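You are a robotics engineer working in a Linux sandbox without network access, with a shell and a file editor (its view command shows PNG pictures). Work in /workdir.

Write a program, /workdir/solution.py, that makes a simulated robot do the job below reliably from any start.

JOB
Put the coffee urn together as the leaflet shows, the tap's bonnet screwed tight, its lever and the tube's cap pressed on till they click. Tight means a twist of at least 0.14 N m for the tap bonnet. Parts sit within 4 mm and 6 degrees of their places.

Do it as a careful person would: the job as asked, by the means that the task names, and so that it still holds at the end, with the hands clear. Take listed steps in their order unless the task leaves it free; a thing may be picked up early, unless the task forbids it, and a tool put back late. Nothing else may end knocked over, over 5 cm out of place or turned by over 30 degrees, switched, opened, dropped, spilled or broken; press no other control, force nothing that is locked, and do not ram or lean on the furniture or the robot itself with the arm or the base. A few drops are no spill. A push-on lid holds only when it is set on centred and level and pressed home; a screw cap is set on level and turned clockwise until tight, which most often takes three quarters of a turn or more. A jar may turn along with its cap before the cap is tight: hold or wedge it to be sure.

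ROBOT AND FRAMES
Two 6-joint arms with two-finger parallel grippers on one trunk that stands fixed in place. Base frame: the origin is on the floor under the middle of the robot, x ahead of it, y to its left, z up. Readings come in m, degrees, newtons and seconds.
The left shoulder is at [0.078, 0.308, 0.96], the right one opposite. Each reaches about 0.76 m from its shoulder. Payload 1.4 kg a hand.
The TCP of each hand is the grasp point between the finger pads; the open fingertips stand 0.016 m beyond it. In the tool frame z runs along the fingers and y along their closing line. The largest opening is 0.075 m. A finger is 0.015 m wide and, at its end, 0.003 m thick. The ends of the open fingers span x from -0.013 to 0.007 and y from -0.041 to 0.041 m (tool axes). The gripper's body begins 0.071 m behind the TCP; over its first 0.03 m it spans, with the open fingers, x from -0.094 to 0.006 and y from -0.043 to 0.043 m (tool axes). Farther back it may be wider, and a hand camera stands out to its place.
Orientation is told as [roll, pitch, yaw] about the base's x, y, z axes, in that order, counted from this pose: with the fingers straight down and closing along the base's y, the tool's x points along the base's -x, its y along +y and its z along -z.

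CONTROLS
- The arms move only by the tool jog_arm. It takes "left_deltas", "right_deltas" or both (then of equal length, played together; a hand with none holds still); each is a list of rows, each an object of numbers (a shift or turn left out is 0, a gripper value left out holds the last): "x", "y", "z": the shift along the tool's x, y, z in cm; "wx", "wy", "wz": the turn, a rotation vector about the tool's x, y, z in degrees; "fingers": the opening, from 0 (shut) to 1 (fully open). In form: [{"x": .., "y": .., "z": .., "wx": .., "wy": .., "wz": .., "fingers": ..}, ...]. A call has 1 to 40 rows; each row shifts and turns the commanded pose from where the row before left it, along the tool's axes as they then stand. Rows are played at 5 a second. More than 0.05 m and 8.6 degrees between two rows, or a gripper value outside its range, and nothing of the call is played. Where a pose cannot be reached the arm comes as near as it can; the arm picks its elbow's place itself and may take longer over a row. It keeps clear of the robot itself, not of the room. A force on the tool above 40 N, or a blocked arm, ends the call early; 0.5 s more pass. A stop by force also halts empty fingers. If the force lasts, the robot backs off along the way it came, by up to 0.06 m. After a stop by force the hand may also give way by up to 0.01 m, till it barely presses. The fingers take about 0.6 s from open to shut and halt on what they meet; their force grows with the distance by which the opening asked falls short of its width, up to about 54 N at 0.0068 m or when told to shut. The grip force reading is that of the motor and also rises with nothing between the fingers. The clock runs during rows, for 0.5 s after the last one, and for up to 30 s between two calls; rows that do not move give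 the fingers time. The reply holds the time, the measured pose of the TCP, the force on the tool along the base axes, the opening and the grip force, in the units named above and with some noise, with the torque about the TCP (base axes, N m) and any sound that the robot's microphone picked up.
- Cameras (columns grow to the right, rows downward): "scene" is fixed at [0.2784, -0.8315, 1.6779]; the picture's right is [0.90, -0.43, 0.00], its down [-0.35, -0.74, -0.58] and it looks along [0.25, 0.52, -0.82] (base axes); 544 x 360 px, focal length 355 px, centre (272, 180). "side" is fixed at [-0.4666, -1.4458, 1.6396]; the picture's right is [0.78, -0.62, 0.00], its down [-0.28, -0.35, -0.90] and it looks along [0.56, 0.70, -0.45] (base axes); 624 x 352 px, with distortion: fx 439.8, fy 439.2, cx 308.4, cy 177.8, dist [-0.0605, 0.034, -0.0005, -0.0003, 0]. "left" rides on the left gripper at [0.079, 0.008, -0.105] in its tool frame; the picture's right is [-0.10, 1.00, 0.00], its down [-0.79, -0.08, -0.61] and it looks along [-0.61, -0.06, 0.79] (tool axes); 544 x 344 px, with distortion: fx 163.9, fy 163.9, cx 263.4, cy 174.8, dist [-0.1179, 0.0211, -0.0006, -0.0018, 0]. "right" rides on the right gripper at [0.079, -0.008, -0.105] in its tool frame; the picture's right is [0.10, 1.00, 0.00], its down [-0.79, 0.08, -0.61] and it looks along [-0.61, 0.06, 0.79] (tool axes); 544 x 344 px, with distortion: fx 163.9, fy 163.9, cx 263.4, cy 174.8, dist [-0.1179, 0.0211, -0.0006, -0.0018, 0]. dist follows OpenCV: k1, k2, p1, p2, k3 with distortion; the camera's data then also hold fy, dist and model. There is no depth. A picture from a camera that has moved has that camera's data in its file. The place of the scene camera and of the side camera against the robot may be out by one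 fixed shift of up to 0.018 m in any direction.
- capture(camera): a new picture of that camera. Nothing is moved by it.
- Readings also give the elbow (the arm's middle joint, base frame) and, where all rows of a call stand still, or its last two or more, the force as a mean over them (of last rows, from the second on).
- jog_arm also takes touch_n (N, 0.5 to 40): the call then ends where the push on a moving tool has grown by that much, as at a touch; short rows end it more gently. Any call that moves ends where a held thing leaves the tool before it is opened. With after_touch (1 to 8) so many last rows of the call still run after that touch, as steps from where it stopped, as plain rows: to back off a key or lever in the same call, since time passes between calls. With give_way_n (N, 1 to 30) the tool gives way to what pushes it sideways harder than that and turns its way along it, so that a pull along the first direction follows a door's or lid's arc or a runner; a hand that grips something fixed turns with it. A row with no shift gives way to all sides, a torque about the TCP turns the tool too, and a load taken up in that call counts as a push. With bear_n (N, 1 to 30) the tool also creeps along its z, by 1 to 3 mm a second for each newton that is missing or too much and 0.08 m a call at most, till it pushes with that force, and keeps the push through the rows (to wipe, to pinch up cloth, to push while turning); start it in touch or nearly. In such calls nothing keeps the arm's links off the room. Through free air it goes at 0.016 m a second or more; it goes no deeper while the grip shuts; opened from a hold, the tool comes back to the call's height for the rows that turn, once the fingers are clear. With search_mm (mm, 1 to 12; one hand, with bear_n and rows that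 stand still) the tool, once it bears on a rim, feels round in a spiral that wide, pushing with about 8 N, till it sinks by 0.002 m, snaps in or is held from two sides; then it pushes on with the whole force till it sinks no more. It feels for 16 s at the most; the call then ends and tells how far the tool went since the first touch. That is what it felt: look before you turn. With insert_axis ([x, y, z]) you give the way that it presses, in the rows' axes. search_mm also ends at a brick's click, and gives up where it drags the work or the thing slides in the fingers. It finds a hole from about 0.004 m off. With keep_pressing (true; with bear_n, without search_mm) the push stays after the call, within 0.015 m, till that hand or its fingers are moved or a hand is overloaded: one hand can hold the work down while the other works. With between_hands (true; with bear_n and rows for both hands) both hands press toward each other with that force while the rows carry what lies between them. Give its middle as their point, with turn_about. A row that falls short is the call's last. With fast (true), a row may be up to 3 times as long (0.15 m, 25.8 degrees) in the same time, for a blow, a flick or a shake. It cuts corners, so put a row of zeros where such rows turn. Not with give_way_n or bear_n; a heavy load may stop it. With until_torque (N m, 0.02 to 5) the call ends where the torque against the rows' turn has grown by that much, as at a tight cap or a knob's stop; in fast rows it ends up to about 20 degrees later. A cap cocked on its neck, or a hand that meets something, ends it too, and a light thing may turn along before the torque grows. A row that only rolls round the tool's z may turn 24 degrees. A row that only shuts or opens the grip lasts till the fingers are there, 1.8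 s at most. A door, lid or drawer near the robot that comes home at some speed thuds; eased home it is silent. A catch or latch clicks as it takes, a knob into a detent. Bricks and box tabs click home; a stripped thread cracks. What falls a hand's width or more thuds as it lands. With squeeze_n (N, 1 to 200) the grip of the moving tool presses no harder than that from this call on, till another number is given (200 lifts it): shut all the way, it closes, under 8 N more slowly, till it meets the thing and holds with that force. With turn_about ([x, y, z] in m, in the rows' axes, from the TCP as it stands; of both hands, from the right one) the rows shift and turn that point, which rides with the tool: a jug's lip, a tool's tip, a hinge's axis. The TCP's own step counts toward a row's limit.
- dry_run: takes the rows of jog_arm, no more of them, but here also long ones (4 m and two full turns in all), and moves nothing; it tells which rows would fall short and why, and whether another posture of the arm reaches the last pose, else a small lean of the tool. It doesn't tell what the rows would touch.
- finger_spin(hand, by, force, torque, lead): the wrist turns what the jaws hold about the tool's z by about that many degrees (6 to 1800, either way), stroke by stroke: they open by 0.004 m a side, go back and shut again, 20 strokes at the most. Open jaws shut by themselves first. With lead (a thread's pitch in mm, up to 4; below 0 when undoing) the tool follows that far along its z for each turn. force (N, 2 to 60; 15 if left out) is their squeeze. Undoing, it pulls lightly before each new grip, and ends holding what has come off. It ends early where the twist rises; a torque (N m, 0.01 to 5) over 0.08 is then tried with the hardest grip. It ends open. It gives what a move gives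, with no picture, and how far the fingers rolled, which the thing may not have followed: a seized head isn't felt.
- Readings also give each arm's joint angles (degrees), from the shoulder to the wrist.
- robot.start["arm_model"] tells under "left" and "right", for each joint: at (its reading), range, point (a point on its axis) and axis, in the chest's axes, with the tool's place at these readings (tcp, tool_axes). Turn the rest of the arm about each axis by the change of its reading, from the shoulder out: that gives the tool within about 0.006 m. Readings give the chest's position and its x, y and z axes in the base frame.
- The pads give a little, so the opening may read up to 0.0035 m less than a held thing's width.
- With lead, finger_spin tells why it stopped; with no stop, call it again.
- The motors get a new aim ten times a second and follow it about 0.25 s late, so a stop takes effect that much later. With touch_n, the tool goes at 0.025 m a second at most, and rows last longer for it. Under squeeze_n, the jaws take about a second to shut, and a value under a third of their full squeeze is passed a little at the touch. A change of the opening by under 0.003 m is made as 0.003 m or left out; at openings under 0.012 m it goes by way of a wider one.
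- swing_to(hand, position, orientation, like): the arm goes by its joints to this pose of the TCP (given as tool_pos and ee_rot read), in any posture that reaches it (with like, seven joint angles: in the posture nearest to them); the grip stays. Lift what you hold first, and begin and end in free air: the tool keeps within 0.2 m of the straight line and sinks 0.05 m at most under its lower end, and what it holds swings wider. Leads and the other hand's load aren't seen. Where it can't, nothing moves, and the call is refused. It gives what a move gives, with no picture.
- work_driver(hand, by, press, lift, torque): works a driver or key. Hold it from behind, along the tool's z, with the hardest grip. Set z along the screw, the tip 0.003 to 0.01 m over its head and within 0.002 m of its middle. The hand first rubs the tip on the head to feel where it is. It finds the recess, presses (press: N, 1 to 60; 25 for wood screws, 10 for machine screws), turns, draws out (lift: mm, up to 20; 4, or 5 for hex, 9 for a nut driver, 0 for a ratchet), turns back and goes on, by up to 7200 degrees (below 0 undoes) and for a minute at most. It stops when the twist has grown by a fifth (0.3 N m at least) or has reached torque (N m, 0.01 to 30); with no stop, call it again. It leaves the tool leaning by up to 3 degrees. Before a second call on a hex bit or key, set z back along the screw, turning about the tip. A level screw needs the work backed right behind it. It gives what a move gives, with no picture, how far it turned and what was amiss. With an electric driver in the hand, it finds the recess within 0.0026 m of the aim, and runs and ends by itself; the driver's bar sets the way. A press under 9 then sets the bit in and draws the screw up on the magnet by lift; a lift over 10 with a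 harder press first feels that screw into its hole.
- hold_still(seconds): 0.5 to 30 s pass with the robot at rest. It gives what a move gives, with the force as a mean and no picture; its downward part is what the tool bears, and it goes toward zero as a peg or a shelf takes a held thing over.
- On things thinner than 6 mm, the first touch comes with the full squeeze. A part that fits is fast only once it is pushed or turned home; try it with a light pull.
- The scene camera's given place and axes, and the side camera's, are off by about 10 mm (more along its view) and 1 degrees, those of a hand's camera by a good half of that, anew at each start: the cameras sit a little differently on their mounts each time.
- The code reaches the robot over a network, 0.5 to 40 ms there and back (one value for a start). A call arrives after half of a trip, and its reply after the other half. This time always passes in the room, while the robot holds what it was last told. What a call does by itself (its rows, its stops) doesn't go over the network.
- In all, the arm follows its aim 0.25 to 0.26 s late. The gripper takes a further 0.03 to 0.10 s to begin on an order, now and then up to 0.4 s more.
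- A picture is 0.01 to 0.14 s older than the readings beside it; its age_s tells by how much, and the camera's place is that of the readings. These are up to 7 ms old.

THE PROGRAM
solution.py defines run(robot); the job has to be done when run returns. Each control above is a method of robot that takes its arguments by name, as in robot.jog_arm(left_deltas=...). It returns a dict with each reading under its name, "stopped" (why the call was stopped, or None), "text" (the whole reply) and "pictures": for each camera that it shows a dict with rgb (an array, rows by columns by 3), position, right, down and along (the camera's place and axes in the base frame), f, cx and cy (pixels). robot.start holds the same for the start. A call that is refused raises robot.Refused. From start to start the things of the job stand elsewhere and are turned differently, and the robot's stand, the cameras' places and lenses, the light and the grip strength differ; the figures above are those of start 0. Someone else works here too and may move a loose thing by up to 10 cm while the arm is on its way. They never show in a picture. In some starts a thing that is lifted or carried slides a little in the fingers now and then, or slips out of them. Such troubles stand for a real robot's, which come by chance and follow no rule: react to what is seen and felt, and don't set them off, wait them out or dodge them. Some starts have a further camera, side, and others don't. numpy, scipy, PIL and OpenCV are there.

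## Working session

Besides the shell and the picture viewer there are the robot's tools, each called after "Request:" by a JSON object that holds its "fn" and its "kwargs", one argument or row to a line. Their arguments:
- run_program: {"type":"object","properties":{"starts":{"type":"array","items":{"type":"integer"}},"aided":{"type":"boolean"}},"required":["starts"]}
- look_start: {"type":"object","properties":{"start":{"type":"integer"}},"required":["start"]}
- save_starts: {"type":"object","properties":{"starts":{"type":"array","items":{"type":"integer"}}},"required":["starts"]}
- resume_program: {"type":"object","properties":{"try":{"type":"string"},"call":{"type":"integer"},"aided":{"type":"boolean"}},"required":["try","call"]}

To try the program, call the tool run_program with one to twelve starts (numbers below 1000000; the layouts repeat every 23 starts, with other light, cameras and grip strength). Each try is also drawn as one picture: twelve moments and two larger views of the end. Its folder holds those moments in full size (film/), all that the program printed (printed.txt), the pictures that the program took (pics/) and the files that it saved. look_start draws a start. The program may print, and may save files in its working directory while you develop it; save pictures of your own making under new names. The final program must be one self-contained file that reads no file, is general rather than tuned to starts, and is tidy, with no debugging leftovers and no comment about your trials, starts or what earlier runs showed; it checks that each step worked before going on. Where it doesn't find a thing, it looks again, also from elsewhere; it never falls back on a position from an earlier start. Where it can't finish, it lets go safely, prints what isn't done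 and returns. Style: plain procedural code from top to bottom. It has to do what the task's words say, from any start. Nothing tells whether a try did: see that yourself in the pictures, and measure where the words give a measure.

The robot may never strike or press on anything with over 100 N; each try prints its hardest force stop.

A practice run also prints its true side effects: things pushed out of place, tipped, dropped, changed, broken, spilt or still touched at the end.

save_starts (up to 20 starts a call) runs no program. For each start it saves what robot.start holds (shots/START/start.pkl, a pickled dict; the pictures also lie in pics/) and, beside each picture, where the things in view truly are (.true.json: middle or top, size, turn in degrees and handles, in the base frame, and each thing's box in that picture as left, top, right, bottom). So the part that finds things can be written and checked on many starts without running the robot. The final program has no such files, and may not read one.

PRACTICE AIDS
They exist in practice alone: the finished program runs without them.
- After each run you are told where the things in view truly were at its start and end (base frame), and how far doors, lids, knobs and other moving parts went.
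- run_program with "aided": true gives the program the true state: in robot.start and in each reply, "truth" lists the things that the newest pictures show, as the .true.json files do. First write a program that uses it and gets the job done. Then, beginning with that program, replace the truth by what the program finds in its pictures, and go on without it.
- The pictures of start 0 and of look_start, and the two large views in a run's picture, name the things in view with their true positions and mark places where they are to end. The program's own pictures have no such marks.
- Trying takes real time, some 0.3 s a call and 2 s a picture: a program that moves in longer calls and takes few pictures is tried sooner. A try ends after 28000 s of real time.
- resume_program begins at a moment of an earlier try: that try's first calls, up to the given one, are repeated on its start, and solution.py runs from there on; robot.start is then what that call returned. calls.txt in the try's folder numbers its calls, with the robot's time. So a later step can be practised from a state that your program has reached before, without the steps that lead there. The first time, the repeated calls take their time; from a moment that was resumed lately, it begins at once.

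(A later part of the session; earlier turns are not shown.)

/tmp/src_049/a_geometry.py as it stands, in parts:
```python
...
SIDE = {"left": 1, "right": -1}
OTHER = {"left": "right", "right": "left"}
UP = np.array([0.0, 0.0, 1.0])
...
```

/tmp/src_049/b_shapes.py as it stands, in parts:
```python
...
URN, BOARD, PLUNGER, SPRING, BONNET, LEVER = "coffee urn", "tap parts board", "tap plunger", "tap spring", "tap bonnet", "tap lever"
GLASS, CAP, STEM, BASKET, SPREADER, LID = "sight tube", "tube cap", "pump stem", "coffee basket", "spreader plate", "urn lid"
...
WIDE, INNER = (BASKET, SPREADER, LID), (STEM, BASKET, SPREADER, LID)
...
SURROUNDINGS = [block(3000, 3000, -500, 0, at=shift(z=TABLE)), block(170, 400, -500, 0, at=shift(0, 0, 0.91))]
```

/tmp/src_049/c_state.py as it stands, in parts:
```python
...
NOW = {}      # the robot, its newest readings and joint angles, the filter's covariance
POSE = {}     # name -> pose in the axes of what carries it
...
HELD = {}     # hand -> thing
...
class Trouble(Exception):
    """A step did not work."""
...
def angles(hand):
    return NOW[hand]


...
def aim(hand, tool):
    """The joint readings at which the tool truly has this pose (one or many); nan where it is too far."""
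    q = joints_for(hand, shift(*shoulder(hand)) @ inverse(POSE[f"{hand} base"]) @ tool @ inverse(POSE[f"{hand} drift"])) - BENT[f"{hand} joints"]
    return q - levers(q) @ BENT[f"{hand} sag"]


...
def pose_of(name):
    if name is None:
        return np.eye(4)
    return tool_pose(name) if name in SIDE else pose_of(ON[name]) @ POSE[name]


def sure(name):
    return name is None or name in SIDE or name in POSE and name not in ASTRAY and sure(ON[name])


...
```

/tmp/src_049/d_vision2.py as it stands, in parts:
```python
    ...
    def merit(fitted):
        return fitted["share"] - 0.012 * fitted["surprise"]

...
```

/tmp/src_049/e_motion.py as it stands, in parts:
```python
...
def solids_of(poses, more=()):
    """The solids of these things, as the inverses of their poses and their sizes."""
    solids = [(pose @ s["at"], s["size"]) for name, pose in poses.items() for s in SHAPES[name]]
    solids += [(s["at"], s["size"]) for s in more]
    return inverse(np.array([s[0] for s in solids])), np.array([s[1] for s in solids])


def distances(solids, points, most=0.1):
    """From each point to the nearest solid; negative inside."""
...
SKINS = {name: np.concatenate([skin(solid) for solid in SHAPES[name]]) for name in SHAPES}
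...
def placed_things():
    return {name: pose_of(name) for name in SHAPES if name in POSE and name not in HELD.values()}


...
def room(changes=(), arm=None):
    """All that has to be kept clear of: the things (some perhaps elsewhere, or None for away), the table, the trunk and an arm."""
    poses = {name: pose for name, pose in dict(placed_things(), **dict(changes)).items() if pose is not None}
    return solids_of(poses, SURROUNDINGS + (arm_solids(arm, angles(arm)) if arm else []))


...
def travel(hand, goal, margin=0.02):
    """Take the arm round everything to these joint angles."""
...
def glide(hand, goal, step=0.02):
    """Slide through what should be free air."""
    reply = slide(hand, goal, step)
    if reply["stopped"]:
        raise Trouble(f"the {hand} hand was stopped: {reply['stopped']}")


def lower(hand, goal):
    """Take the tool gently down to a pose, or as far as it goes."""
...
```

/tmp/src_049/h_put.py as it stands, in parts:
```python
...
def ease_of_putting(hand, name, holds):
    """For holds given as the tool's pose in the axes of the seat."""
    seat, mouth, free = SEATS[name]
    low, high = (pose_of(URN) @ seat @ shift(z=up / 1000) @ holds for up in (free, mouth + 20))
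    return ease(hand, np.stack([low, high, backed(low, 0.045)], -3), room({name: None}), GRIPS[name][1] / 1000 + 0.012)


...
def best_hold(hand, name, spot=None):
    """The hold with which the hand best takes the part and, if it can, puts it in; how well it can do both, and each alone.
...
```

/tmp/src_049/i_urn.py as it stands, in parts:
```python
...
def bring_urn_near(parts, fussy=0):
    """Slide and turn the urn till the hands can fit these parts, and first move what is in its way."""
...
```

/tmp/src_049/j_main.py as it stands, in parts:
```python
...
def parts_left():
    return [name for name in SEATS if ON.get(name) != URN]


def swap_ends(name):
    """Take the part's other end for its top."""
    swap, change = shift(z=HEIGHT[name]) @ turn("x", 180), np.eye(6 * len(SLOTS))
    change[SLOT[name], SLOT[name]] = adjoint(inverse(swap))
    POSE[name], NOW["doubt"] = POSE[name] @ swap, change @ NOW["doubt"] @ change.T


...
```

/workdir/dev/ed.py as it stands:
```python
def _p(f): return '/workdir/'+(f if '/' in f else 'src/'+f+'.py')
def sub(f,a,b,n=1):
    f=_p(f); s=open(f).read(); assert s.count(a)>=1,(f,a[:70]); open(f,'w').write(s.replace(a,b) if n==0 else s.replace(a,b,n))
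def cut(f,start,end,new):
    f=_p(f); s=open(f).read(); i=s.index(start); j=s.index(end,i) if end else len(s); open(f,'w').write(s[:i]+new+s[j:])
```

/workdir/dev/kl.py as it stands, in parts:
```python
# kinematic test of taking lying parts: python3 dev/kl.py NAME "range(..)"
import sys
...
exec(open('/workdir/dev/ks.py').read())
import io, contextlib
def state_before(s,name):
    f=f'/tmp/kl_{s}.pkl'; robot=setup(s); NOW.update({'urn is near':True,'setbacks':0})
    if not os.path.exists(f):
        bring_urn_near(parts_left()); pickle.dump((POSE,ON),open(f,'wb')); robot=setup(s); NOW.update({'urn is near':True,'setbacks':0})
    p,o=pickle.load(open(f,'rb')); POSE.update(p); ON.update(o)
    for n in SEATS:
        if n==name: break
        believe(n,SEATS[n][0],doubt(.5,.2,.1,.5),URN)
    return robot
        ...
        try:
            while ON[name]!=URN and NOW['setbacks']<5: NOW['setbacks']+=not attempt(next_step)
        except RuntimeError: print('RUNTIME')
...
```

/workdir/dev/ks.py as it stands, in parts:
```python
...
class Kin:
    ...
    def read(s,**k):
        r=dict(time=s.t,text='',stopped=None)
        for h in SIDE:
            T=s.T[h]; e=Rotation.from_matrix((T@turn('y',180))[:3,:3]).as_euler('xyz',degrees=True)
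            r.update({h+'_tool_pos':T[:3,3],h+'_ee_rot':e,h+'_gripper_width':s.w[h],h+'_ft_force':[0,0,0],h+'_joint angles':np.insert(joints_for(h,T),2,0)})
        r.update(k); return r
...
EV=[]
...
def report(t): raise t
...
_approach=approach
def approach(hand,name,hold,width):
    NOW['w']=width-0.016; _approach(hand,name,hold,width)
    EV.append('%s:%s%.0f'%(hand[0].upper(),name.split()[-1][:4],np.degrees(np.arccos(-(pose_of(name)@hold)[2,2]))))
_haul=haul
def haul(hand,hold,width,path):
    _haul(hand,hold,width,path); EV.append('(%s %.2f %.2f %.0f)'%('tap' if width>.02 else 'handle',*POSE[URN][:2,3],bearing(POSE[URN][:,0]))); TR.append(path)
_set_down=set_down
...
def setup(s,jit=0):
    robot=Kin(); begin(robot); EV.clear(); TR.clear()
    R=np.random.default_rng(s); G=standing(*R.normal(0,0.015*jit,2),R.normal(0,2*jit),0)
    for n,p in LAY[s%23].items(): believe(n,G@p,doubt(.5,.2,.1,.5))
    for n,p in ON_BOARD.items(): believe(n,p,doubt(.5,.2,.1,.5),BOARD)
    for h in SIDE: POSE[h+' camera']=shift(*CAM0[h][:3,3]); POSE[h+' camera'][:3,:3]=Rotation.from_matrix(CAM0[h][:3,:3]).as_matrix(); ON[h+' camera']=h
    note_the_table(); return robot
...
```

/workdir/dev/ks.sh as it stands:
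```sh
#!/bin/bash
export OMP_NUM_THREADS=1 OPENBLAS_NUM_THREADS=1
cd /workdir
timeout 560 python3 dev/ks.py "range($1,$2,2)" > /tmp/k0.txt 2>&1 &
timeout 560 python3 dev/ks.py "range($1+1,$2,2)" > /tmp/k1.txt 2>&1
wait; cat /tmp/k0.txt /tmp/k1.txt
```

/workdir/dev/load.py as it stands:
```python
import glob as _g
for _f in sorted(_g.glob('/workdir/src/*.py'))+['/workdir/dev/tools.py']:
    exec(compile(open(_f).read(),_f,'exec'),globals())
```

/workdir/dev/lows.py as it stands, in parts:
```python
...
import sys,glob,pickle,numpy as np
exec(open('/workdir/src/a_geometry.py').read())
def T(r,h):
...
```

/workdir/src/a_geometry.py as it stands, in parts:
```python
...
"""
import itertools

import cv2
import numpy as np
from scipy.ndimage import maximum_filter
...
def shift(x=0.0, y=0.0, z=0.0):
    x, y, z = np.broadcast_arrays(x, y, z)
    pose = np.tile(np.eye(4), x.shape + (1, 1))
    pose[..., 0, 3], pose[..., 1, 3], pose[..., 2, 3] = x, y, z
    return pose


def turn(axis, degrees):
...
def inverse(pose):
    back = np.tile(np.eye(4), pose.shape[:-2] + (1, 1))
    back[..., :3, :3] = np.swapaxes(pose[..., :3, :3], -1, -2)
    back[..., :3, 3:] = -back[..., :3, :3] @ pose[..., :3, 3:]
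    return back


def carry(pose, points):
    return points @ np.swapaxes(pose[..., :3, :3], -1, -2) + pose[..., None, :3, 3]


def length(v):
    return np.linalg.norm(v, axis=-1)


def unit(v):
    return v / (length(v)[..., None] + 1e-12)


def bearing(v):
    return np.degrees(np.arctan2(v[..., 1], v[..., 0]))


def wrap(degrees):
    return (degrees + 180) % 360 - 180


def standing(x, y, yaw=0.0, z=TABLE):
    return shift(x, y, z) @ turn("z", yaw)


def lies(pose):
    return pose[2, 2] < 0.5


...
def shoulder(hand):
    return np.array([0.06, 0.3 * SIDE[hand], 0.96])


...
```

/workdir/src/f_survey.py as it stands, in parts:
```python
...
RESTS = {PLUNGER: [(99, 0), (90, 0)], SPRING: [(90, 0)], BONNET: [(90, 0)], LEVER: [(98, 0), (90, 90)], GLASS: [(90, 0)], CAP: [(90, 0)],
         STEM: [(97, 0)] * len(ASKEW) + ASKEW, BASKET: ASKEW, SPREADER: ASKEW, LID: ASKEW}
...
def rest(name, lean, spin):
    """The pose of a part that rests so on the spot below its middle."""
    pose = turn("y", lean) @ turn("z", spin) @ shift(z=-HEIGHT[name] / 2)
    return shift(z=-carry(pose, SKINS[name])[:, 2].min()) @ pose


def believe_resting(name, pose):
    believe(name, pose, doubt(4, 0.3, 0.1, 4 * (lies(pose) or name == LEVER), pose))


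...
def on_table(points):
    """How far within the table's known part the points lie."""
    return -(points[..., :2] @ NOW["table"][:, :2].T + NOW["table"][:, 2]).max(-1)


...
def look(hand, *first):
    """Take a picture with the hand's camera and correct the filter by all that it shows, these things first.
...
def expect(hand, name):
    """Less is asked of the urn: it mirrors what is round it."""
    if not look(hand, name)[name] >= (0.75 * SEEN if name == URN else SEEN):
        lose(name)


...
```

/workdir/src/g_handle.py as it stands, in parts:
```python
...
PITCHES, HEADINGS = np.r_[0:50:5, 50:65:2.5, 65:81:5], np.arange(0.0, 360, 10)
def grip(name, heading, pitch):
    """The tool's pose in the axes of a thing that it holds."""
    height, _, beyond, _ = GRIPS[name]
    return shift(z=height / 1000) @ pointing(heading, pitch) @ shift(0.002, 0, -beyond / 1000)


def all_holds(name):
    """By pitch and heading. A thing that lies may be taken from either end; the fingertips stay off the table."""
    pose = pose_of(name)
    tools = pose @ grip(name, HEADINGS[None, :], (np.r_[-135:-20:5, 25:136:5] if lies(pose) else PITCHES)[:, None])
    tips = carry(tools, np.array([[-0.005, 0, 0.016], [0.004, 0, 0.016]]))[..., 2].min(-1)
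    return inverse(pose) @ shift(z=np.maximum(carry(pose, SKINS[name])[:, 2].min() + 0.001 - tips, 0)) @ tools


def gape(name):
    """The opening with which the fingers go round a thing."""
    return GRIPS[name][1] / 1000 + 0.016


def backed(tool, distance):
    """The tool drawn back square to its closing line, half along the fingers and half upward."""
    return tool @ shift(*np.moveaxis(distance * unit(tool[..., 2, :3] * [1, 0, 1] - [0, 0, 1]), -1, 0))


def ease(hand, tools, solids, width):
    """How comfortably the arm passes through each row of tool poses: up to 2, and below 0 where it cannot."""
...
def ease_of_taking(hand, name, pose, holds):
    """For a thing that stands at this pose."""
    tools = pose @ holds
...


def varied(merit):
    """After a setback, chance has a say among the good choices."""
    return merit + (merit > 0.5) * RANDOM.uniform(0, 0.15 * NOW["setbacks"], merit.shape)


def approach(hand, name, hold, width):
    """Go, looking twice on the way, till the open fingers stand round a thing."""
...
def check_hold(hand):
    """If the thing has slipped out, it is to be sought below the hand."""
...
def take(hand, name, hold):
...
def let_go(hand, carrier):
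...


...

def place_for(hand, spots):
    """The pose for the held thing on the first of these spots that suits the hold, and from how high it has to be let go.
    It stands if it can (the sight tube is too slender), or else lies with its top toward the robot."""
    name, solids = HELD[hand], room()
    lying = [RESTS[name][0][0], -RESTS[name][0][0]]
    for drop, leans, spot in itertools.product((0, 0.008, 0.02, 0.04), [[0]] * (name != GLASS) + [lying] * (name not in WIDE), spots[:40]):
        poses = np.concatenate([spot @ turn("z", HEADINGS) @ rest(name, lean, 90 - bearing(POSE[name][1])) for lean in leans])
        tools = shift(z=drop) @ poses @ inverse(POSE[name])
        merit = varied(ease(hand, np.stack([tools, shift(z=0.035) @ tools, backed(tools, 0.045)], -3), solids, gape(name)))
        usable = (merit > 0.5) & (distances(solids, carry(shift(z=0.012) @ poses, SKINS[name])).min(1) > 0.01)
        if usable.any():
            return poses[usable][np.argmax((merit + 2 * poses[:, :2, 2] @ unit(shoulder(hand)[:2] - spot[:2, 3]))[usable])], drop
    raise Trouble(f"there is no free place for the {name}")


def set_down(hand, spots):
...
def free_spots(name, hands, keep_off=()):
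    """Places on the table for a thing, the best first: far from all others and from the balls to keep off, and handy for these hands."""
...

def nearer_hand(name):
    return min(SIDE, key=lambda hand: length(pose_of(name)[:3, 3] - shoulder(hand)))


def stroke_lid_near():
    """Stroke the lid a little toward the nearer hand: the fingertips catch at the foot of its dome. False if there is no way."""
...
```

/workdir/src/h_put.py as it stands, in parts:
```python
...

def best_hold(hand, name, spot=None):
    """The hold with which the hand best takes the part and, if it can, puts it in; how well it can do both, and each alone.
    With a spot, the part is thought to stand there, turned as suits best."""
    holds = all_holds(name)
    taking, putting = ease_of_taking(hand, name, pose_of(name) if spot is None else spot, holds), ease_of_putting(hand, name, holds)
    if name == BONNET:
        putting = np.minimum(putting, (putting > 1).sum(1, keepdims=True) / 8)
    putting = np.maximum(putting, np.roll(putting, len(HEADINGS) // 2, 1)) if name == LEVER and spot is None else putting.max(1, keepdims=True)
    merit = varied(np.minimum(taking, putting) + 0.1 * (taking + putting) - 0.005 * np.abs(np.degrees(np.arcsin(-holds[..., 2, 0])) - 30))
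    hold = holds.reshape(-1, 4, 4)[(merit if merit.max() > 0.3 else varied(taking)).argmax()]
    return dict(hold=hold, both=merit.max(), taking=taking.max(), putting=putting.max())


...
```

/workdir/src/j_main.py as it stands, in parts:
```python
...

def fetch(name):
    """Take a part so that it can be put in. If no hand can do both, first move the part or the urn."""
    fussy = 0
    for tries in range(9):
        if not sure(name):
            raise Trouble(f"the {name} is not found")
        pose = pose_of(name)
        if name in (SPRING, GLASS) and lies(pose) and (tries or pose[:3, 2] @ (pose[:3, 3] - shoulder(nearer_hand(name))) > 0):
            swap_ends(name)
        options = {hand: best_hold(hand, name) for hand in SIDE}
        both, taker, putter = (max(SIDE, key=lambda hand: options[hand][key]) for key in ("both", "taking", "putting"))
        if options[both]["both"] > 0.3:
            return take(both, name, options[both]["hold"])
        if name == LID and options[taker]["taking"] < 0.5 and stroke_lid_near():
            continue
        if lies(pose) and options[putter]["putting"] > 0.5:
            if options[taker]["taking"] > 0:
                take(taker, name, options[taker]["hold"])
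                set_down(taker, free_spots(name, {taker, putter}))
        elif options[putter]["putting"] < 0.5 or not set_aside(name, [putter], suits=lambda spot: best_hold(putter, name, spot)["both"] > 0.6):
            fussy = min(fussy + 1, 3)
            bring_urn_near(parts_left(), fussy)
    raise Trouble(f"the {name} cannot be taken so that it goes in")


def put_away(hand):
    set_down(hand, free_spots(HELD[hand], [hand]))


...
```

```bash
cd /workdir && cat > /tmp/e1.py <<'E'
exec(open('/workdir/dev/ed.py').read())
sub('h_put','np.abs(np.degrees(np.arcsin(-holds[..., 2, 0])) - 30)','np.abs(bearing(-holds[..., 2, [2, 0]]) - 30)')
sub('dev/kl.py','import io, contextlib','import io, contextlib\ndef report(t): pass')
E
python3 /tmp/e1.py; cat > dev/kl.sh <<'E'
#!/bin/bash
cd /workdir; export OMP_NUM_THREADS=1 OPENBLAS_NUM_THREADS=1
(timeout 550 python3 dev/kl.py $1 "$2" $5 > /tmp/k0.txt 2>&1 &  timeout 550 python3 dev/kl.py $3 "$4" $5 > /tmp/k1.txt 2>&1; wait); cat /tmp/k0.txt /tmp/k1.txt | sed 's/cannot be taken so that it goes in/CANT/' | cut -c1-200 | head -50
E
chmod +x dev/kl.sh; dev/kl.sh PLUNGER,LEVER,SPRING "range(0,23,2)" GLASS,STEM,CAP "range(1,23,2)"
```

```text
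  PLUNGER 0 FAIL gap 18 xy [0.41 0.07] b6 6s R:plun36 (down 0.54 -0.33) R:plun26 (down 0.54 -0.33) R:plun26 (down 0.54 -0.33) R:plun21  | the tap plunger CANT
  PLUNGER 2 FAIL gap 34 xy [0.36 0.08] b67 4s  | the tap plunger CANT
  PLUNGER 6 FAIL gap 5 xy [0.55 0.1 ] b135 4s  | the tap plunger CANT
  PLUNGER 8 FAIL gap 26 xy [0.43 0.13] b134 4s  | the tap plunger CANT
  PLUNGER 10 FAIL gap 38 xy [ 0.3  -0.13] b54 5s  | the tap plunger CANT
  PLUNGER 12 FAIL gap 42 xy [0.38 0.17] b41 1s R:plun36 (down 0.52 -0.21) R:plun31 | there is no free place for the tap plunger
  PLUNGER 14 FAIL gap 31 xy [ 0.33 -0.01] b-50 4s  | the tap plunger CANT
  PLUNGER 18 FAIL gap 14 xy [0.33 0.29] b30 6s L:plun36 (down 0.52 0.29) L:plun31 (down 0.52 0.29) L:plun21 (down 0.53 0.28) L:plun26 (do | the tap plunger CANT
  PLUNGER 22 FAIL gap 16 xy [0.34 0.17] b-59 4s  | the tap plunger CANT
PLUNGER [0, 0, 2, 0, 0, 0, 0, 0, 1, 0, 1, 0]
  LEVER 2 FAIL gap 17 xy [0.44 0.12] b20 3s  | the tap lever CANT
  LEVER 6 FAIL gap 29 xy [0.51 0.18] b119 3s  | the tap lever CANT
  LEVER 8 FAIL gap 14 xy [0.43 0.12] b134 4s  | the tap lever CANT
  LEVER 10 FAIL gap 38 xy [ 0.3  -0.13] b54 6s L:leve19 (down 0.51 0.32) L:leve10 (down 0.53 0.30) L:leve33 (down 0.53 0.30) L:leve3 (dow | the tap lever CANT
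  LEVER 12 FAIL gap 39 xy [0.39 0.1 ] b41 1s R:leve32 (down 0.52 -0.21) R:leve12 | there is no free place for the tap lever
LEVER [11, 0, 7, 0, 0, 0, 0, 6, 1, 5, 22, 1]
  SPRING 2 FAIL gap 10 xy [0.45 0.14] b20 4s  | the tap spring CANT
  SPRING 8 FAIL gap 22 xy [0.43 0.12] b134 4s  | the tap spring CANT
  SPRING 14 FAIL gap 33 xy [ 0.33 -0.02] b-50 4s  | the tap spring CANT
  SPRING 20 FAIL gap 38 xy [ 0.4  -0.07] b32 4s  | the tap spring CANT
SPRING [1, 0, 1, 1, 0, 1, 1, 0, 2, 2, 0, 2]
  GLASS 15 FAIL gap 20 xy [0.55 0.09] b-20 3s  | the sight tube CANT
GLASS [3, 1, 1, 1, 1, 1, 1, 0, 1, 1, 1]
  STEM 1 FAIL gap 28 xy [ 0.57 -0.13] b163 3s  | the pump stem CANT
  STEM 3 FAIL gap 100 xy [ 0.26 -0.24] b-150 4s  | the pump stem CANT
  STEM 5 FAIL gap 2 xy [0.4  0.11] b-26 3s  | the pump stem CANT
  STEM 11 FAIL gap 26 xy [ 0.5  -0.19] b10 3s  | the pump stem CANT
  STEM 13 FAIL gap 31 xy [0.38 0.48] b94 2s  | the pump stem CANT
  STEM 15 FAIL gap 32 xy [ 0.55 -0.19] b16 2s  | the pump stem CANT
  STEM 19 FAIL gap 17 xy [ 0.56 -0.18] b22 2s  | the pump stem CANT
  STEM 21 FAIL gap 7 xy [ 0.55 -0.19] b32 3s  | the pump stem CANT
STEM [0, 0, 0, 2, 5, 0, 0, 0, 6, 0, 0]
/workdir/src/c_state.py:68: UserWarning: Gimbal lock detected. Setting third angle to zero since it is not possible to uniquely determine all angles.
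  reply = getattr(NOW["robot"], control)(**arguments)
CAP [1, 1, 1, 2, 1, 2, 1, 2, 1, 1, 2]
```

```bash
cd /workdir && cat > dev/km.py <<'E'
# map of holds for a lying part on a bare table
import sys
args=sys.argv[1:]; __name__='x'
exec(open('/workdir/dev/ks.py').read())
robot=setup(0); NOW['setbacks']=0
for nm in args[0].split(','):
  name=globals()[nm]; print(nm)
  for r in (0.25,0.33,0.42,0.52):
    row=[]
    for b in range(0,181,30):
        P=standing(0.06+r,0.3,b+1)@rest(name,*RESTS[name][0]); believe_resting(name,P); H=all_holds(name); tools=P@H
        t=ease('left',np.stack([tools, shift(z=0.035) @ tools, backed(tools, 0.045)], -3),solids_of({name:P},SURROUNDINGS),gape(name))
        p=bearing(-H[...,2,[2,0]])[t>0.5]
        row.append(('%d..%d'%(p[p>0].min(),p[p>0].max()) if (p>0).any() else '')+('/%d..%d'%(p[p<0].max(),p[p<0].min()) if (p<0).any() else ''))
    print(' ',r,' | '.join('%-18s'%x for x in row))
E
python3 dev/km.py PLUNGER,LEVER,STEM 2>&1 | cut -c1-170
```

```text
PLUNGER
  0.25 65..120            | 65..135            | 65..135/-99..-135  | 65..135/-65..-135  | 65..105/-49..-135  | /-89..-135         | /-94..-135        
  0.33 75..135            | 74..135            | 65..135/-104..-135 | 65..135/-59..-135  | 65..105/-49..-135  | /-49..-130         | /-49..-130        
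  0.42 90..135            | 90..135            | 80..135/-104..-135 | 65..135/-54..-135  | 65..100/-49..-125  | /-49..-115         | /-49..-115        
  0.52 115..135           | 115..135           | 110..135/-110..-130 | 95..130/-75..-110  | 65..95/-49..-94    | /-49..-95          | /-49..-94         
LEVER
  0.25 60..105            | 60..110            | 60..135/-85..-135  | 60..130/-59..-135  | 60..105/-49..-135  | /-70..-135         | /-80..-135        
  0.33 70..135            | 65..135            | 60..135/-90..-135  | 60..135/-54..-135  | 60..100/-49..-135  | /-49..-125         | /-49..-120        
  0.42 85..135            | 80..135            | 65..135/-90..-135  | 60..135/-49..-135  | 60..100/-49..-125  | /-49..-110         | /-49..-104        
  0.52 105..135           | 100..135           | 85..135/-95..-135  | 65..115/-65..-130  | 65..84/-49..-99    | /-49..-90          | /-49..-85         
STEM
  0.25 70..135            | 70..135            | 60..135            | 60..135/-80..-125  | 60..120/-54..-125  | /-115..-125        | /-120..-125       
  0.33 84..135            | 80..135            | 70..135            | 60..135/-70..-125  | 60..115/-49..-125  | /-75..-125         | /-89..-125        
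  0.42 105..135           | 100..135           | 90..135            | 60..135/-65..-125  | 60..115/-49..-125  | /-49..-125         | /-49..-120        
  0.52 125..135           | 125..135           | 125..135           | 105..135/-89..-125 | 60..110/-49..-110  | /-49..-104         | /-49..-104        
```

```bash
cd /workdir && cat > /tmp/e1.py <<'E'
exec(open('/workdir/dev/ed.py').read())
sub('g_handle','or else lies with its top toward the robot.','or else lies across the arm, as it is best taken.')
sub('g_handle','''            return poses[usable][np.argmax((merit + 2 * poses[:, :2, 2] @ unit(shoulder(hand)[:2] - spot[:2, 3]))[usable])], drop''',
'''            merit -= 3 * np.abs(poses[:, :2, 2] @ unit(shoulder(hand)[:2] - spot[:2, 3]) - 0.25)
            return poses[usable][merit[usable].argmax()], drop''')
E
python3 /tmp/e1.py; dev/kl.sh PLUNGER,LEVER "range(0,23,2)" STEM "range(1,23,2)"
```

```text
  PLUNGER 0 FAIL gap 18 xy [0.41 0.07] b6 6s R:plun36 (down 0.54 -0.33) R:plun26 (down 0.54 -0.33) R:plun26 (down 0.54 -0.33) R:plun26  | the tap plunger CANT
  PLUNGER 2 FAIL gap 34 xy [0.36 0.08] b67 4s  | the tap plunger CANT
  PLUNGER 6 FAIL gap 5 xy [0.55 0.1 ] b135 4s  | the tap plunger CANT
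  PLUNGER 8 FAIL gap 26 xy [0.43 0.13] b134 4s  | the tap plunger CANT
  PLUNGER 10 FAIL gap 38 xy [ 0.3  -0.13] b54 5s  | the tap plunger CANT
  PLUNGER 12 FAIL gap 42 xy [0.38 0.17] b41 1s R:plun36 (down 0.52 -0.21) R:plun31 | there is no free place for the tap plunger
  PLUNGER 14 FAIL gap 31 xy [ 0.33 -0.01] b-50 4s  | the tap plunger CANT
  PLUNGER 18 FAIL gap 14 xy [0.33 0.29] b30 6s L:plun31 (down 0.53 0.28) L:plun21 (down 0.53 0.28) L:plun21 (down 0.52 0.29) L:plun16 (do | the tap plunger CANT
  PLUNGER 22 FAIL gap 16 xy [0.34 0.17] b-59 4s  | the tap plunger CANT
PLUNGER [0, 0, 2, 0, 0, 0, 0, 0, 1, 0, 1, 0]
  LEVER 0 FAIL gap 17 xy [0.4  0.02] b6 7s R:leve37 (down 0.54 -0.33) R:leve7 (down 0.54 -0.33) R:leve7 (down 0.54 -0.33) R:leve12 (d | the tap lever CANT
  LEVER 2 FAIL gap 17 xy [0.44 0.12] b20 3s  | the tap lever CANT
  LEVER 6 FAIL gap 29 xy [0.51 0.18] b119 3s  | the tap lever CANT
  LEVER 8 FAIL gap 14 xy [0.43 0.12] b134 4s  | the tap lever CANT
  LEVER 12 FAIL gap 39 xy [0.39 0.1 ] b41 0s R:leve27 (down 0.52 -0.21) R:leve12 | there is no free place for the tap lever
LEVER [0, 0, 19, 0, 0, 11, 0, 4, 1, 3, 6, 1]
  STEM 1 FAIL gap 28 xy [ 0.57 -0.13] b163 3s  | the pump stem CANT
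  STEM 3 FAIL gap 100 xy [ 0.26 -0.24] b-150 4s  | the pump stem CANT
  STEM 5 FAIL gap 2 xy [0.4  0.11] b-26 3s  | the pump stem CANT
  STEM 11 FAIL gap 26 xy [ 0.5  -0.19] b10 3s  | the pump stem CANT
  STEM 13 FAIL gap 31 xy [0.38 0.48] b94 2s  | the pump stem CANT
  STEM 15 FAIL gap 32 xy [ 0.55 -0.19] b16 2s  | the pump stem CANT
  STEM 19 FAIL gap 17 xy [ 0.56 -0.18] b22 2s  | the pump stem CANT
  STEM 21 FAIL gap 7 xy [ 0.55 -0.19] b32 3s  | the pump stem CANT
STEM [0, 0, 0, 2, 2, 0, 0, 0, 11, 0, 0]
```

```bash
cd /workdir && for s in 3 18 21 30 7 16 28 31 5 8 26 41; do grep -h ' DROPPED ' runs/048_start$s/notes.txt | grep -v 'plunger\|lever\|spring' | sed "s/^/$s: /; s/DROPPED//; s/  */ /g; s/\([0-9]\.[0-9][0-9]\)[0-9]*/\1/g"; done | cut -c1-120; grep -h -o 'TAKEN.*stem.*' runs/047_start1[4-9]/notes.txt | sed 's/.*F /F /' | head -5
```

```text
3: 310 674s tap bonnet [ 0.45 -0.05 0.88] ([0.47, -0.28, 0.74], 0)
18: 195 372s tap bonnet [0.53 0.31 0.84] ([0.45, 0.43, 0.74], 180)
21: 283 545s tap bonnet [0.44 0.07 0.85] ([0.41, 0.07, 0.74], 0)
30: 189 354s tap bonnet [0.51 0.16 0.78] ([0.51, 0.14, 0.74], 0)
7: 73 143s sight tube [0.47 0.08 1.02] ([0.48, -0.44, 0.00], 90)
7: 354 716s tube cap [ 0.43 -0.07 1.04] ([0.23, 1.89, 0.01], 90)
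7: 602 1227s pump stem [ 0.69 -0.25 1.09 ] ([0.67, -0.23, 0.83], 0)
16: 73 148s sight tube [ 0.57 -0.04 1.07] ([0.60, -0.06, 0.80], 90)
16: 409 810s tube cap [ 0.50 -0.20 0.93] ([0.63, -0.18, 0.75], 169)
16: 770 1393s pump stem [ 0.48 -0.35 0.90] ([0.05, -0.31, 0.09], 3)
28: 73 141s sight tube [0.50 0.22 1.00] ([0.41, 0.18, 0.74], 90)
28: 129 232s tube cap [0.51 0.12 1.02] ([0.42, -0.18, 0.75], 0)
28: 224 386s pump stem [0.59 0.15 1.08] ([0.60, 0.08, 0.88], 49)
31: 36 83s sight tube [0.48 0.16 1.01] ([0.40, 0.12, 0.74], 90)
5: 131 241s coffee basket [0.62 0.20 1.17] ([0.61, 0.18, 0.88], 82)
5: 566 1083s spreader plate [0.60 0.04 1.03] ([0.56, -0.19, 0.74], 180)
5: 639 1225s urn lid [0.66 0.42 1.05] ([0.62, 0.46, 0.76], 0)
8: 103 187s coffee basket [ 0.67 -0.08 1.00] ([0.71, -0.08, 0.77], 0)
8: 230 402s spreader plate [ 0.54 -0.02 1.09 ] ([0.55, -0.02, 1.00], 0)
8: 323 540s urn lid [0.64 0.32 0.88] ([0.64, 0.32, 0.76], 0)
26: 134 222s coffee basket [ 0.62 -0.25 0.86] ([0.61, -0.26, 0.77], 0)
26: 211 324s spreader plate [ 0.51 -0.47 0.81] ([0.47, -0.49, 0.74], 0)
26: 290 432s urn lid [0.72 0.25 0.80] ([0.72, 0.25, 0.76], 0)
41: 137 244s coffee basket [0.49 0.11 1.11 ] ([0.5, 0.10, 1.03], 0)
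41: 307 551s spreader plate [ 0.39 -0.05 1.03] ([0.35, -0.05, 0.74], 180)
41: 465 888s urn lid [0.71 0.32 0.85] ([0.72, 0.31, 0.76], 0)
F [-1.6, 0.3, -2.1] w 9.0  
F [-3.0, 0.1, -1.1] w 9.0  
F [-0.5, -1.2, -1.4] w 8.8  
F [0.8, 0.0, -2.3] w 8.9  
F [0.9, -0.6, -1.7] w 8.8  
```

```bash
cd /workdir && cat > /tmp/kp.py <<'E'
import sys
sys.argv=['x','STEM','[]']
exec(open('/workdir/dev/kl.py').read())
for name in (PLUNGER,SPRING,BONNET,LEVER,GLASS,CAP,STEM):
    row=[]
    for s in (0,2,4,12,18):
        state_before(s,name); ps=np.r_[-135:136:5]; H=grip(name,HEADINGS[None],ps[:,None])
        m=np.max([ease_of_putting(h,name,H).max(1) for h in SIDE],0); p=ps[m>0.5]; row.append('%d..%d'%(p.min(),p.max()))
    P=standing(0.56,0.3); believe_resting(name,P); tools=P@H
    m=ease('left',np.stack([tools, shift(z=0.035) @ tools, backed(tools, 0.045)], -3),solids_of({name:P},SURROUNDINGS),gape(name)).max(1); p=ps[m>0.5]
    print(name,row,'stands',p.min(),p.max())
E
python3 /tmp/kp.py 2>&1 | cut -c1-170
```

```text
STEM []
tap plunger ['-65..90', '-75..85', '-80..85', '-80..85', '-55..85'] stands -55 65
tap spring ['-65..90', '-70..85', '-80..85', '-80..90', '-55..85'] stands -40 50
tap bonnet ['-60..90', '-70..85', '-80..85', '-80..85', '-55..85'] stands -40 50
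tap lever ['-65..90', '-70..90', '-80..85', '-80..90', '-55..90'] stands -35 50
sight tube ['-80..105', '-75..100', '-75..105', '-65..100', '-80..100'] stands -75 90
tube cap ['-80..105', '-75..100', '-75..105', '-65..100', '-80..100'] stands -40 50
pump stem ['25..60', '35..60', '20..60', '35..60', '25..60'] stands -80 90
```

```bash
cd /workdir && cat > /tmp/kp.py <<'E'
import sys
sys.argv=['x','STEM','[]']
exec(open('/workdir/dev/kl.py').read())
name=PLUNGER
robot=state_before(0,name); believe_resting(name,standing(.41,.07,6)@rest(name,99,0)); NOW['setbacks']=2
for k in range(3):
    o={h:best_hold(h,name) for h in SIDE}; print({h:{a:round(float(b),2) for a,b in o[h].items() if a!='hold'} for h in o})
    hold=o['right']['hold']; print('pitch',bearing(-hold[2,[2,0]])); take('right',name,hold); print(angles('right'), 'closing',POSE[name][1,:3])
    set_down('right',free_spots(name,{'right'})); P=POSE[name]; print(P[:3,3],P[:3,2],angles('right'))
E
python3 /tmp/kp.py 2>&1 | cut -c1-170
```

```text
STEM []
{'left': {'both': -0.9, 'taking': -1.0, 'putting': 1.99}, 'right': {'both': -0.9, 'taking': -1.0, 'putting': 2.0}}
pitch -135.0
Traceback (most recent call last):
  File "/tmp/kp.py", line 8, in <module>
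    hold=o['right']['hold']; print('pitch',bearing(-hold[2,[2,0]])); take('right',name,hold); print(angles('right'), 'closing',POSE[name][1,:3])
                                                                     ~~~~^^^^^^^^^^^^^^^^^^^
  File "/workdir/src/g_handle.py", line 105, in take
    approach(hand, name, hold, gape(name))
    ~~~~~~~~^^^^^^^^^^^^^^^^^^^^^^^^^^^^^^
  File "<string>", line 40, in approach
  File "/workdir/src/g_handle.py", line 68, in approach
    travel(hand, views[np.argmax(np.minimum(clearance(hand, views, room(), tool_balls(hand)), 0.02))])
    ~~~~~~^^^^^^^^^^^^^^^^^^^^^^^^^^^^^^^^^^^^^^^^^^^^^^^^^^^^^^^^^^^^^^^^^^^^^^^^^^^^^^^^^^^^^^^^^^^^
  File "/workdir/src/e_motion.py", line 178, in travel
    raise Trouble(f"the {hand} arm has no room where it is to go")
x.Trouble: the right arm has no room where it is to go
```

```bash
cd /workdir && cat > /tmp/e1.py <<'E'
exec(open('/workdir/dev/ed.py').read())
sub('dev/kl.py','def state_before','''def approach(hand,name,hold,width):
    NOW['w']=width-0.016; _approach(hand,name,hold,width); EV.append('%s:%.0f/r%.0f'%(hand[0].upper(),bearing(-hold[2,[2,0]]),angles(hand)[5]))
def set_down(hand,spot):
    n=HELD[hand]; _set_down(hand,spot); v=POSE[n][:3,3]-shoulder(hand); EV.append('(%.2f %s r%.0f)'%(length(v[:2]),'b%.0f'%wrap(bearing(POSE[n][:,2])-bearing(v)) if lies(POSE[n]) else 'up',angles(hand)[5]))
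def state_before''')
E
python3 /tmp/e1.py; dev/kl.sh PLUNGER "[0,12,18]" LEVER "[0,4,10,12]" v
```

```text
  PLUNGER 0 FAIL gap 18 xy [0.41 0.07] b6 6s R:135/r38 (0.48 b93 r-99) R:125/r-92 (0.49 b103 r-105) R:125/r-103 (0.48 b93 r-94) R:125/r | the tap plunger CANT
  PLUNGER 12 FAIL gap 42 xy [0.38 0.17] b41 1s R:135/r13 (0.47 b89 r-94) R:-125/r83 | there is no free place for the tap plunger
  PLUNGER 18 ok gap 14 xy [0.33 0.29] b30 4s L:130/r32 (0.47 b-108 r-113) L:120/r-106 (0.46 b-98 r-97) L:120/r-96 (0.47 b-108 r-107) L: | the tap plunger CANT
PLUNGER [0, 0, 17]
  LEVER 0 FAIL gap 17 xy [0.4  0.02] b6 7s R:130/r39 (0.48 b93 r-102) R:105/r-89 (0.49 b103 r-100) R:105/r-99 (0.49 b103 r-100) R:105 | the tap lever CANT
  LEVER 4 ok gap 24 xy [0.48 0.32] b29 3s L:90/r20 (0.44 b103 r93) L:-105/r-68 (0.45 b-113 r61) L:-100/r63 (0.45 b-113 r63) L:-95/r6 | the tap lever CANT
  LEVER 10 ok gap 38 xy [ 0.3  -0.13] b54 1s L:-115/r-50 (0.45 b-103 r65) L:-105/r70 (0.45 b113 r-61) L:-90/r-63 (0.45 b113 r-66) L:75/ | 
  LEVER 12 FAIL gap 39 xy [0.39 0.1 ] b41 1s R:130/r9 (0.47 b88 r-97) R:-105/r83 | there is no free place for the tap lever
LEVER [0, 19, 4, 0]
```

```bash
cd /workdir && cat > /tmp/e1.py <<'E'
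exec(open('/workdir/dev/ed.py').read())
sub('a_geometry','import itertools\n\nimport cv2\n','import cv2\n')
sub('g_handle','def all_holds(name):','def all_holds(name, pose):')
sub('g_handle','''the fingertips stay off the table."""
    pose = pose_of(name)
''','''the fingertips stay off the table."""
''')
cut('g_handle','def place_for(hand, spots):','def nearer_hand(','''def place_for(hand, places):
    """The first of these poses for the held thing that suits the hold, turned as suits best, and from how high it has to be let go."""
    name, solids = HELD[hand], room()
    for drop in (0, 0.008, 0.02, 0.04):
        for place in places:
            poses = place @ turn("z", HEADINGS)
            tools = shift(z=drop) @ poses @ inverse(POSE[name])
            merit = varied(ease(hand, np.stack([tools, shift(z=0.035) @ tools, backed(tools, 0.045)], -3), solids, gape(name)))
            merit[distances(solids, carry(shift(z=0.012) @ poses, SKINS[name])).min(1) < 0.01] = -1
            if merit.max() > 0.5:
                return poses[merit.argmax()], drop
    raise Trouble(f"there is no free place for the {name}")


def set_down(hand, places):
    name, (pose, drop) = HELD[hand], place_for(hand, places)
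    travel(hand, aim(hand, shift(z=drop + 0.035) @ pose @ inverse(POSE[name])))
    check_hold(hand)
    look(hand, name)
    glide(hand, shift(z=drop + 0.008) @ pose @ inverse(POSE[name]))
    lower(hand, shift(z=drop - 0.002) @ pose @ inverse(POSE[name]))
    let_go(hand, None)
    believe_resting(name, pose)
    expect(hand, name)


def free_places(name, hands, keep_off=()):
    """Poses on the table for a thing, the best first: far from all others and from the balls to keep off, and handy for these hands.
    It stands (but the sight tube is too slender), or else it lies across the last of these arms."""
    radius = length(SKINS[name][:, :2]).max()
    spots = standing(*np.mgrid[0:1:0.02, -1:1:0.02].reshape(2, -1))
    reach = np.array([length(spots[:, :2, 3] - shoulder(hand)[:2]) for hand in hands])
    usable = (on_table(spots[:, :3, 3]) > min(radius - 0.01, 0.045)) & (reach.min(0) > 0.27) & (reach.max(0) < 0.62)
    spots, reach = spots[usable], reach[:, usable]
    axis = spots[:, None, :3, 3] + UP * np.array([0.01, 0.06, 0.11])[:, None]
    others = solids_of({other: pose for other, pose in placed_things().items() if other != name})
    gap = distances(others, axis).min(1)
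    for ball in keep_off:
        gap = np.minimum(gap, length(axis - ball[:3]).min(1) - ball[3])
    gap -= max(radius + 0.012, 0.04)
    order = np.argsort(np.abs(reach - 0.44).max(0) - 4 * np.minimum(gap, 0.05))
    spots = spots[order[gap[order] > 0]]
    lying = [spot @ turn("z", bearing(spot[:3, 3] - shoulder(hands[-1])) + across) @ rest(name, *RESTS[name][0])
             for spot in spots[:120:4] for across in (-100, 100)]
    return list(spots[:40]) * (name != GLASS) + lying * (name not in WIDE)


def set_aside(name, also_for=(), keep_off=(), suits=lambda place: True):
    """Move a thing to a free place that suits, where these hands can take it too. False if there is no way."""
    holds = all_holds(name, pose_of(name))
    for hand in (nearer_hand(name), OTHER[nearer_hand(name)]):
        taking, places = ease_of_taking(hand, name, pose_of(name), holds), free_places(name, [hand, *also_for], keep_off)
        for k, place in enumerate(places if taking.max() > 0 else ()):
            merit = varied(np.minimum(taking, ease_of_taking(hand, name, place, holds).max(1, keepdims=True)) + 0.1 * taking)
            if merit.max() > 0.5 and suits(place):
                take(hand, name, holds.reshape(-1, 4, 4)[merit.argmax()])
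                set_down(hand, places[k:])
                return True
    return False


''')
sub('h_put','def best_hold(hand, name, spot=None):','def best_hold(hand, name, place=None):')
sub('h_put','With a spot, the part is thought to stand there,','With a place, the part is thought to rest there,')
sub('h_put','''    holds = all_holds(name)
    taking, putting = ease_of_taking(hand, name, pose_of(name) if spot is None else spot, holds), ease_of_putting(hand, name, holds)''',
'''    pose = pose_of(name) if place is None else place
    holds = all_holds(name, pose)
    taking, putting = ease_of_taking(hand, name, pose, holds), ease_of_putting(hand, name, holds)''')
sub('h_put','name == LEVER and spot is None','name == LEVER and place is None')
cut('j_main','        if lies(pose) and options[putter]["putting"] > 0.5:','            fussy = min','''        if options[putter]["putting"] < 0.5 or not set_aside(name, [putter], suits=lambda place: best_hold(putter, name, place)["both"] > 0.6):
''')
sub('j_main','free_spots(HELD[hand], [hand])','free_places(HELD[hand], [hand])')
E
python3 /tmp/e1.py; grep -n 'free_spots\|all_holds(name)' src/*.py dev/*.py | cut -c1-80; dev/kl.sh PLUNGER,SPRING "range(0,23,2)" LEVER,STEM "range(0,23,2)"
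```

```text
dev/km.py:11:        P=standing(0.06+r,0.3,b+1)@rest(name,*RESTS[name][0]); beli
dev/ly.py:12:    H=all_holds(name); tools=P@H
dev/t10.py:18:                    H=all_holds(name); tk=ease_of_taking(h,name,po
  PLUNGER 0 FAIL gap 18 xy [0.41 0.07] b6 171s  | the tap plunger CANT
  PLUNGER 2 FAIL gap 34 xy [0.36 0.08] b67 77s  | the tap plunger CANT
  PLUNGER 6 FAIL gap 5 xy [0.55 0.1 ] b135 62s  | the tap plunger CANT
  PLUNGER 8 FAIL gap 26 xy [0.43 0.13] b134 68s  | the tap plunger CANT
  PLUNGER 10 FAIL gap 38 xy [ 0.3  -0.13] b54 71s  | the tap plunger CANT
  PLUNGER 14 FAIL gap 31 xy [ 0.33 -0.01] b-50 72s  | the tap plunger CANT
  LEVER 2 FAIL gap 17 xy [0.44 0.12] b20 42s  | the tap lever CANT
  LEVER 6 FAIL gap 29 xy [0.51 0.18] b119 47s  | the tap lever CANT
  LEVER 8 FAIL gap 14 xy [0.43 0.12] b134 47s  | the tap lever CANT
  LEVER 10 FAIL gap 38 xy [ 0.3  -0.13] b54 138s  | the tap lever CANT
  LEVER 14 FAIL gap 33 xy [ 0.33 -0.03] b-50 76s  | the tap lever CANT
  LEVER 18 FAIL gap 11 xy [0.33 0.22] b30 59s L:120/r51 (0.47 b-103 r-107) L:-95/r74 (0.47 b-103 r74) L:-95/r74 (0.47 b-103 r72) L:-80/r | the tap lever CANT
  LEVER 20 FAIL gap 28 xy [0.4  0.03] b-5 60s L:120/r35 (0.44 b103 r108) R:105/r-8 (0.40 b11 r-7) R:120/r-10 (0.40 b11 r-11) R:130/r-10  | the tap lever CANT
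LEVER [2, 0, 9, 0, 0, 0, 2, 0, 1, 0, 0, 1]
```

```bash
cd /workdir && sed -i "s/NOW\['setbacks'\]<5/NOW['setbacks']<3/" dev/kl.py && dev/kl.sh STEM "range(0,23,2)" GLASS,CAP "range(1,23,2)"
```

```text
  STEM 10 FAIL gap 16 xy [ 0.42 -0.24] b122 13s  | the pump stem CANT
  STEM 14 FAIL gap 16 xy [ 0.51 -0.13] b23 14s L:60/r48 (handle 0.50 0.02 -169) | the pump stem CANT
STEM [3, 4, 2, 2, 2, 0, 2, 0, 1, 5, 4, 1]
  GLASS 15 FAIL gap 20 xy [0.55 0.09] b-20 13s  | the sight tube CANT
GLASS [2, 1, 1, 1, 1, 1, 1, 0, 1, 1, 1]
  CAP 11 FAIL gap 25 xy [ 0.57 -0.36] b10 23s  | the tube cap CANT
  CAP 15 FAIL gap 25 xy [ 0.5  -0.18] b16 19s  | the tube cap CANT
CAP [1, 1, 1, 2, 1, 0, 1, 0, 1, 1, 2]
```

```bash
cd /workdir && cat > /tmp/kp.py <<'E'
import sys
sys.argv=['x','STEM','[]']
exec(open('/workdir/dev/kl.py').read())
name=CAP
for s,x,y,b in ((11,.57,-.36,10),(15,.5,-.18,16)):
  robot=state_before(s,name); believe_resting(name,standing(x,y,b)@rest(name,90,0)); NOW['setbacks']=2
  o={h:best_hold(h,name) for h in SIDE}; print({h:{a:round(float(b),2) for a,b in o[h].items() if a!='hold'} for h in o})
  H=all_holds(name,pose_of(name))
  for h in SIDE:
    t=ease_of_taking(h,name,pose_of(name),H); print(h, sorted(set(np.round(bearing(-H[...,2,[2,0]])[t>0.5]).astype(int).tolist())),[len(free_places(name,[h,g])) for g in SIDE])
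E
python3 /tmp/kp.py 2>&1 | cut -c1-170
```

```text
STEM []
{'left': {'both': -0.98, 'taking': -1.0, 'putting': 2.0}, 'right': {'both': -0.9, 'taking': 1.98, 'putting': 2.0}}
left [] [84, 35]
right [105, 110, 115, 120, 125, 130, 135] [35, 100]
{'left': {'both': -0.93, 'taking': -1.0, 'putting': 2.0}, 'right': {'both': -0.9, 'taking': 1.49, 'putting': 2.0}}
left [] [66, 17]
right [130, 135] [17, 84]
```

```bash
cd /workdir && cat > /tmp/e1.py <<'E'
exec(open('/workdir/dev/ed.py').read())
cut('j_main','def fetch(name):','def put_away','''def move_for(hand, name):
    """Move a part to a place from where this hand can put it in. False if there is no way."""
    return set_aside(name, [hand], suits=lambda place: best_hold(hand, name, place)["both"] > 0.6)


def fetch(name):
    """Take a part so that it can be put in. If no hand can do both, first move the part or the urn."""
    fussy = 0
    for tries in range(9):
        if not sure(name):
            raise Trouble(f"the {name} is not found")
        pose = pose_of(name)
        if name in (SPRING, GLASS) and lies(pose) and (tries or pose[:3, 2] @ (pose[:3, 3] - shoulder(nearer_hand(name))) > 0):
            swap_ends(name)
        options = {hand: best_hold(hand, name) for hand in SIDE}
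        both, taker = (max(SIDE, key=lambda hand: options[hand][key]) for key in ("both", "taking"))
        if options[both]["both"] > 0.3:
            return take(both, name, options[both]["hold"])
        if name == LID and options[taker]["taking"] < 0.5 and stroke_lid_near():
            continue
        putters = sorted(SIDE, key=lambda hand: -options[hand]["putting"] - 0.2 * (hand == taker))
        if not any(options[hand]["putting"] > 0.5 and move_for(hand, name) for hand in putters):
            fussy = min(fussy + 1, 3)
            bring_urn_near(parts_left(), fussy)
    raise Trouble(f"the {name} cannot be taken so that it goes in")


''')
E
python3 /tmp/e1.py; dev/kl.sh CAP "[11,15]" BONNET "range(1,23,2)"; dev/ks.sh 0 23 | sed 's/ (down[^)]*)/v/g; s/ (tap[^)]*)//g; s/ (handle[^)]*)//g' | grep -v '^The urn is put' | cut -c1-200
```

```text
CAP [2, 2]
  BONNET 17 FAIL gap 8 xy [0.55 0.07] b133 22s R:20/r-49 (handle 0.50 -0.11 112) | the tap bonnet CANT
BONNET [2, 2, 1, 2, 1, 2, 1, 1, 0, 4, 2]
0 ok 521s sim 13s cpu R:stem25v R:urn70 R:urn30 L:plun35 L:spri30 L:bonn35 ..........L:leve52 R:tube50 R:cap30 R:stem30 R:bask45 R:plat35 L:lid60
2 ok 549s sim 13s cpu L:cap20v R:urn70 R:urn40 L:plun30 L:spri30 L:bonn30 ..............L:leve35 R:tube50 L:cap45 R:stem30 R:bask45 R:plat35 L:lid40
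4 ok 579s sim 13s cpu R:cap15v R:urn69 L:urn28 L:urn45 L:urn70 L:plun30 L:spri30 L:bonn30 ............L:leve30 L:tube50 R:cap45 R:stem45 R:bask50 R:plat45 L:lid40
6 ok 566s sim 13s cpu R:bonn20v R:urn57 R:urn20 L:plun35 L:spri35 R:bonn45 ..............L:leve52 R:tube52 R:cap30 R:stem45 R:bask50 R:plat45 L:urn80 L:lid52
8 ok 507s sim 6s cpu R:urn71 L:plun30 L:spri30 L:bonn30 ....................L:leve35 R:tube55 L:cap35 R:stem45 R:bask52 R:plat45 L:lid50
10 ok 521s sim 12s cpu R:cap5v R:urn60 R:urn30 L:plun30 L:spri30 L:bonn30 ............L:leve52 R:tube55 R:cap30 R:stem40 R:bask35 R:plat30 L:lid55
12 ok 544s sim 12s cpu R:stem80v L:urn40 R:urn60 L:plun30 L:spri30 L:bonn30 .............L:leve52 R:tube55 R:cap45 R:stem45 R:bask45 R:plat40 L:lid55
14 ok 606s sim 17s cpu L:bonn15v L:cap15v R:stem30v L:urn28 R:urn60 R:urn60 L:plun35 L:spri30 L:bonn30 ..........L:leve52 R:tube57 L:cap45 R:stem35 R:bask45 R:plat40 L:lid55
16 ok 476s sim 8s cpu L:urn30 L:plun30 L:spri30 L:bonn35 ............L:leve50 R:tube52 R:cap30 R:stem45 R:bask52 R:plat45 L:lid55
18 ok 475s sim 8s cpu R:urn70 L:plun35 L:spri30 L:bonn30 ..........L:leve52 R:tube52 R:cap45 R:stem45 R:bask50 L:plat40 L:lid45
20 ok 507s sim 10s cpu R:urn69 R:urn60 L:plun30 L:spri30 R:bonn30 ...........L:leve50 R:tube55 R:cap35 R:stem40 R:bask45 R:plat40 L:lid52
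22 ok 503s sim 8s cpu R:urn40 L:plun35 L:spri30 R:bonn35 ..........L:leve52 R:tube50 R:cap30 R:stem35 R:bask45 R:plat40 L:lid50 (drawn True) L:lid50 (drawn True) L:lid63
1 ok 526s sim 8s cpu R:bonn15v R:urn45 L:plun35 L:spri35 L:bonn45 ....................L:leve50 L:tube50 L:cap40 R:stem40 R:bask50 R:plat40 L:lid45
3 ok 472s sim 8s cpu R:urn60 L:plun30 L:spri30 R:bonn30 ..........L:leve52 R:tube52 R:cap45 R:stem40 R:bask50 R:plat40 L:lid52
5 ok 571s sim 10s cpu R:bask25v L:urn44 R:urn48 L:plun25 L:spri30 L:bonn35 .......................L:leve35 L:tube50 R:cap40 L:stem40 L:bask45 R:plat45 L:lid45
7 ok 480s sim 8s cpu R:urn20 L:plun30 L:spri30 L:bonn35 ..........L:leve52 R:tube63 R:cap35 R:stem40 R:bask50 R:plat40 L:lid50
9 ok 498s sim 10s cpu R:urn30 R:urn20 L:plun30 L:spri30 R:bonn35 .........L:leve52 R:tube52 R:cap35 L:stem45 R:bask50 R:plat40 L:lid50
11 ok 506s sim 10s cpu R:bonn35v L:urn50 L:plun35 L:spri35 R:bonn30 ...........L:leve52 R:tube50 R:cap30 R:stem30 R:bask45 R:plat35 L:lid63
13 ok 502s sim 7s cpu L:urn28 L:urn70 L:plun20 L:spri35 L:bonn30 ............L:leve10 L:tube40 L:cap30 L:stem30 L:bask40 L:plat50 L:lid40
15 ok 589s sim 14s cpu R:bonn25v R:cap35v L:urn71 R:urn28 L:urn70 L:plun30 L:spri30 R:bonn45 .............L:leve52 L:tube60 R:cap30 R:stem40 R:bask45 R:plat40 L:lid55
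17 ok 589s sim 10s cpu L:urn80 R:cap25v L:urn45 L:plun30 L:spri30 L:bonn45 .............................L:leve35 L:tube52 R:cap35 R:stem35 R:bask45 R:plat35 L:lid55
19 ok 562s sim 10s cpu R:stem25v L:bonn10v R:urn70 L:plun30 L:spri30 L:bonn45 .......................L:leve35 L:tube55 L:cap35 R:stem45 R:bask52 R:plat45 L:lid57
21 ok 478s sim 8s cpu L:urn50 L:plun30 L:spri30 L:bonn40 ............L:leve35 R:tube50 R:cap35 R:stem35 R:bask45 R:plat35 L:lid55
```

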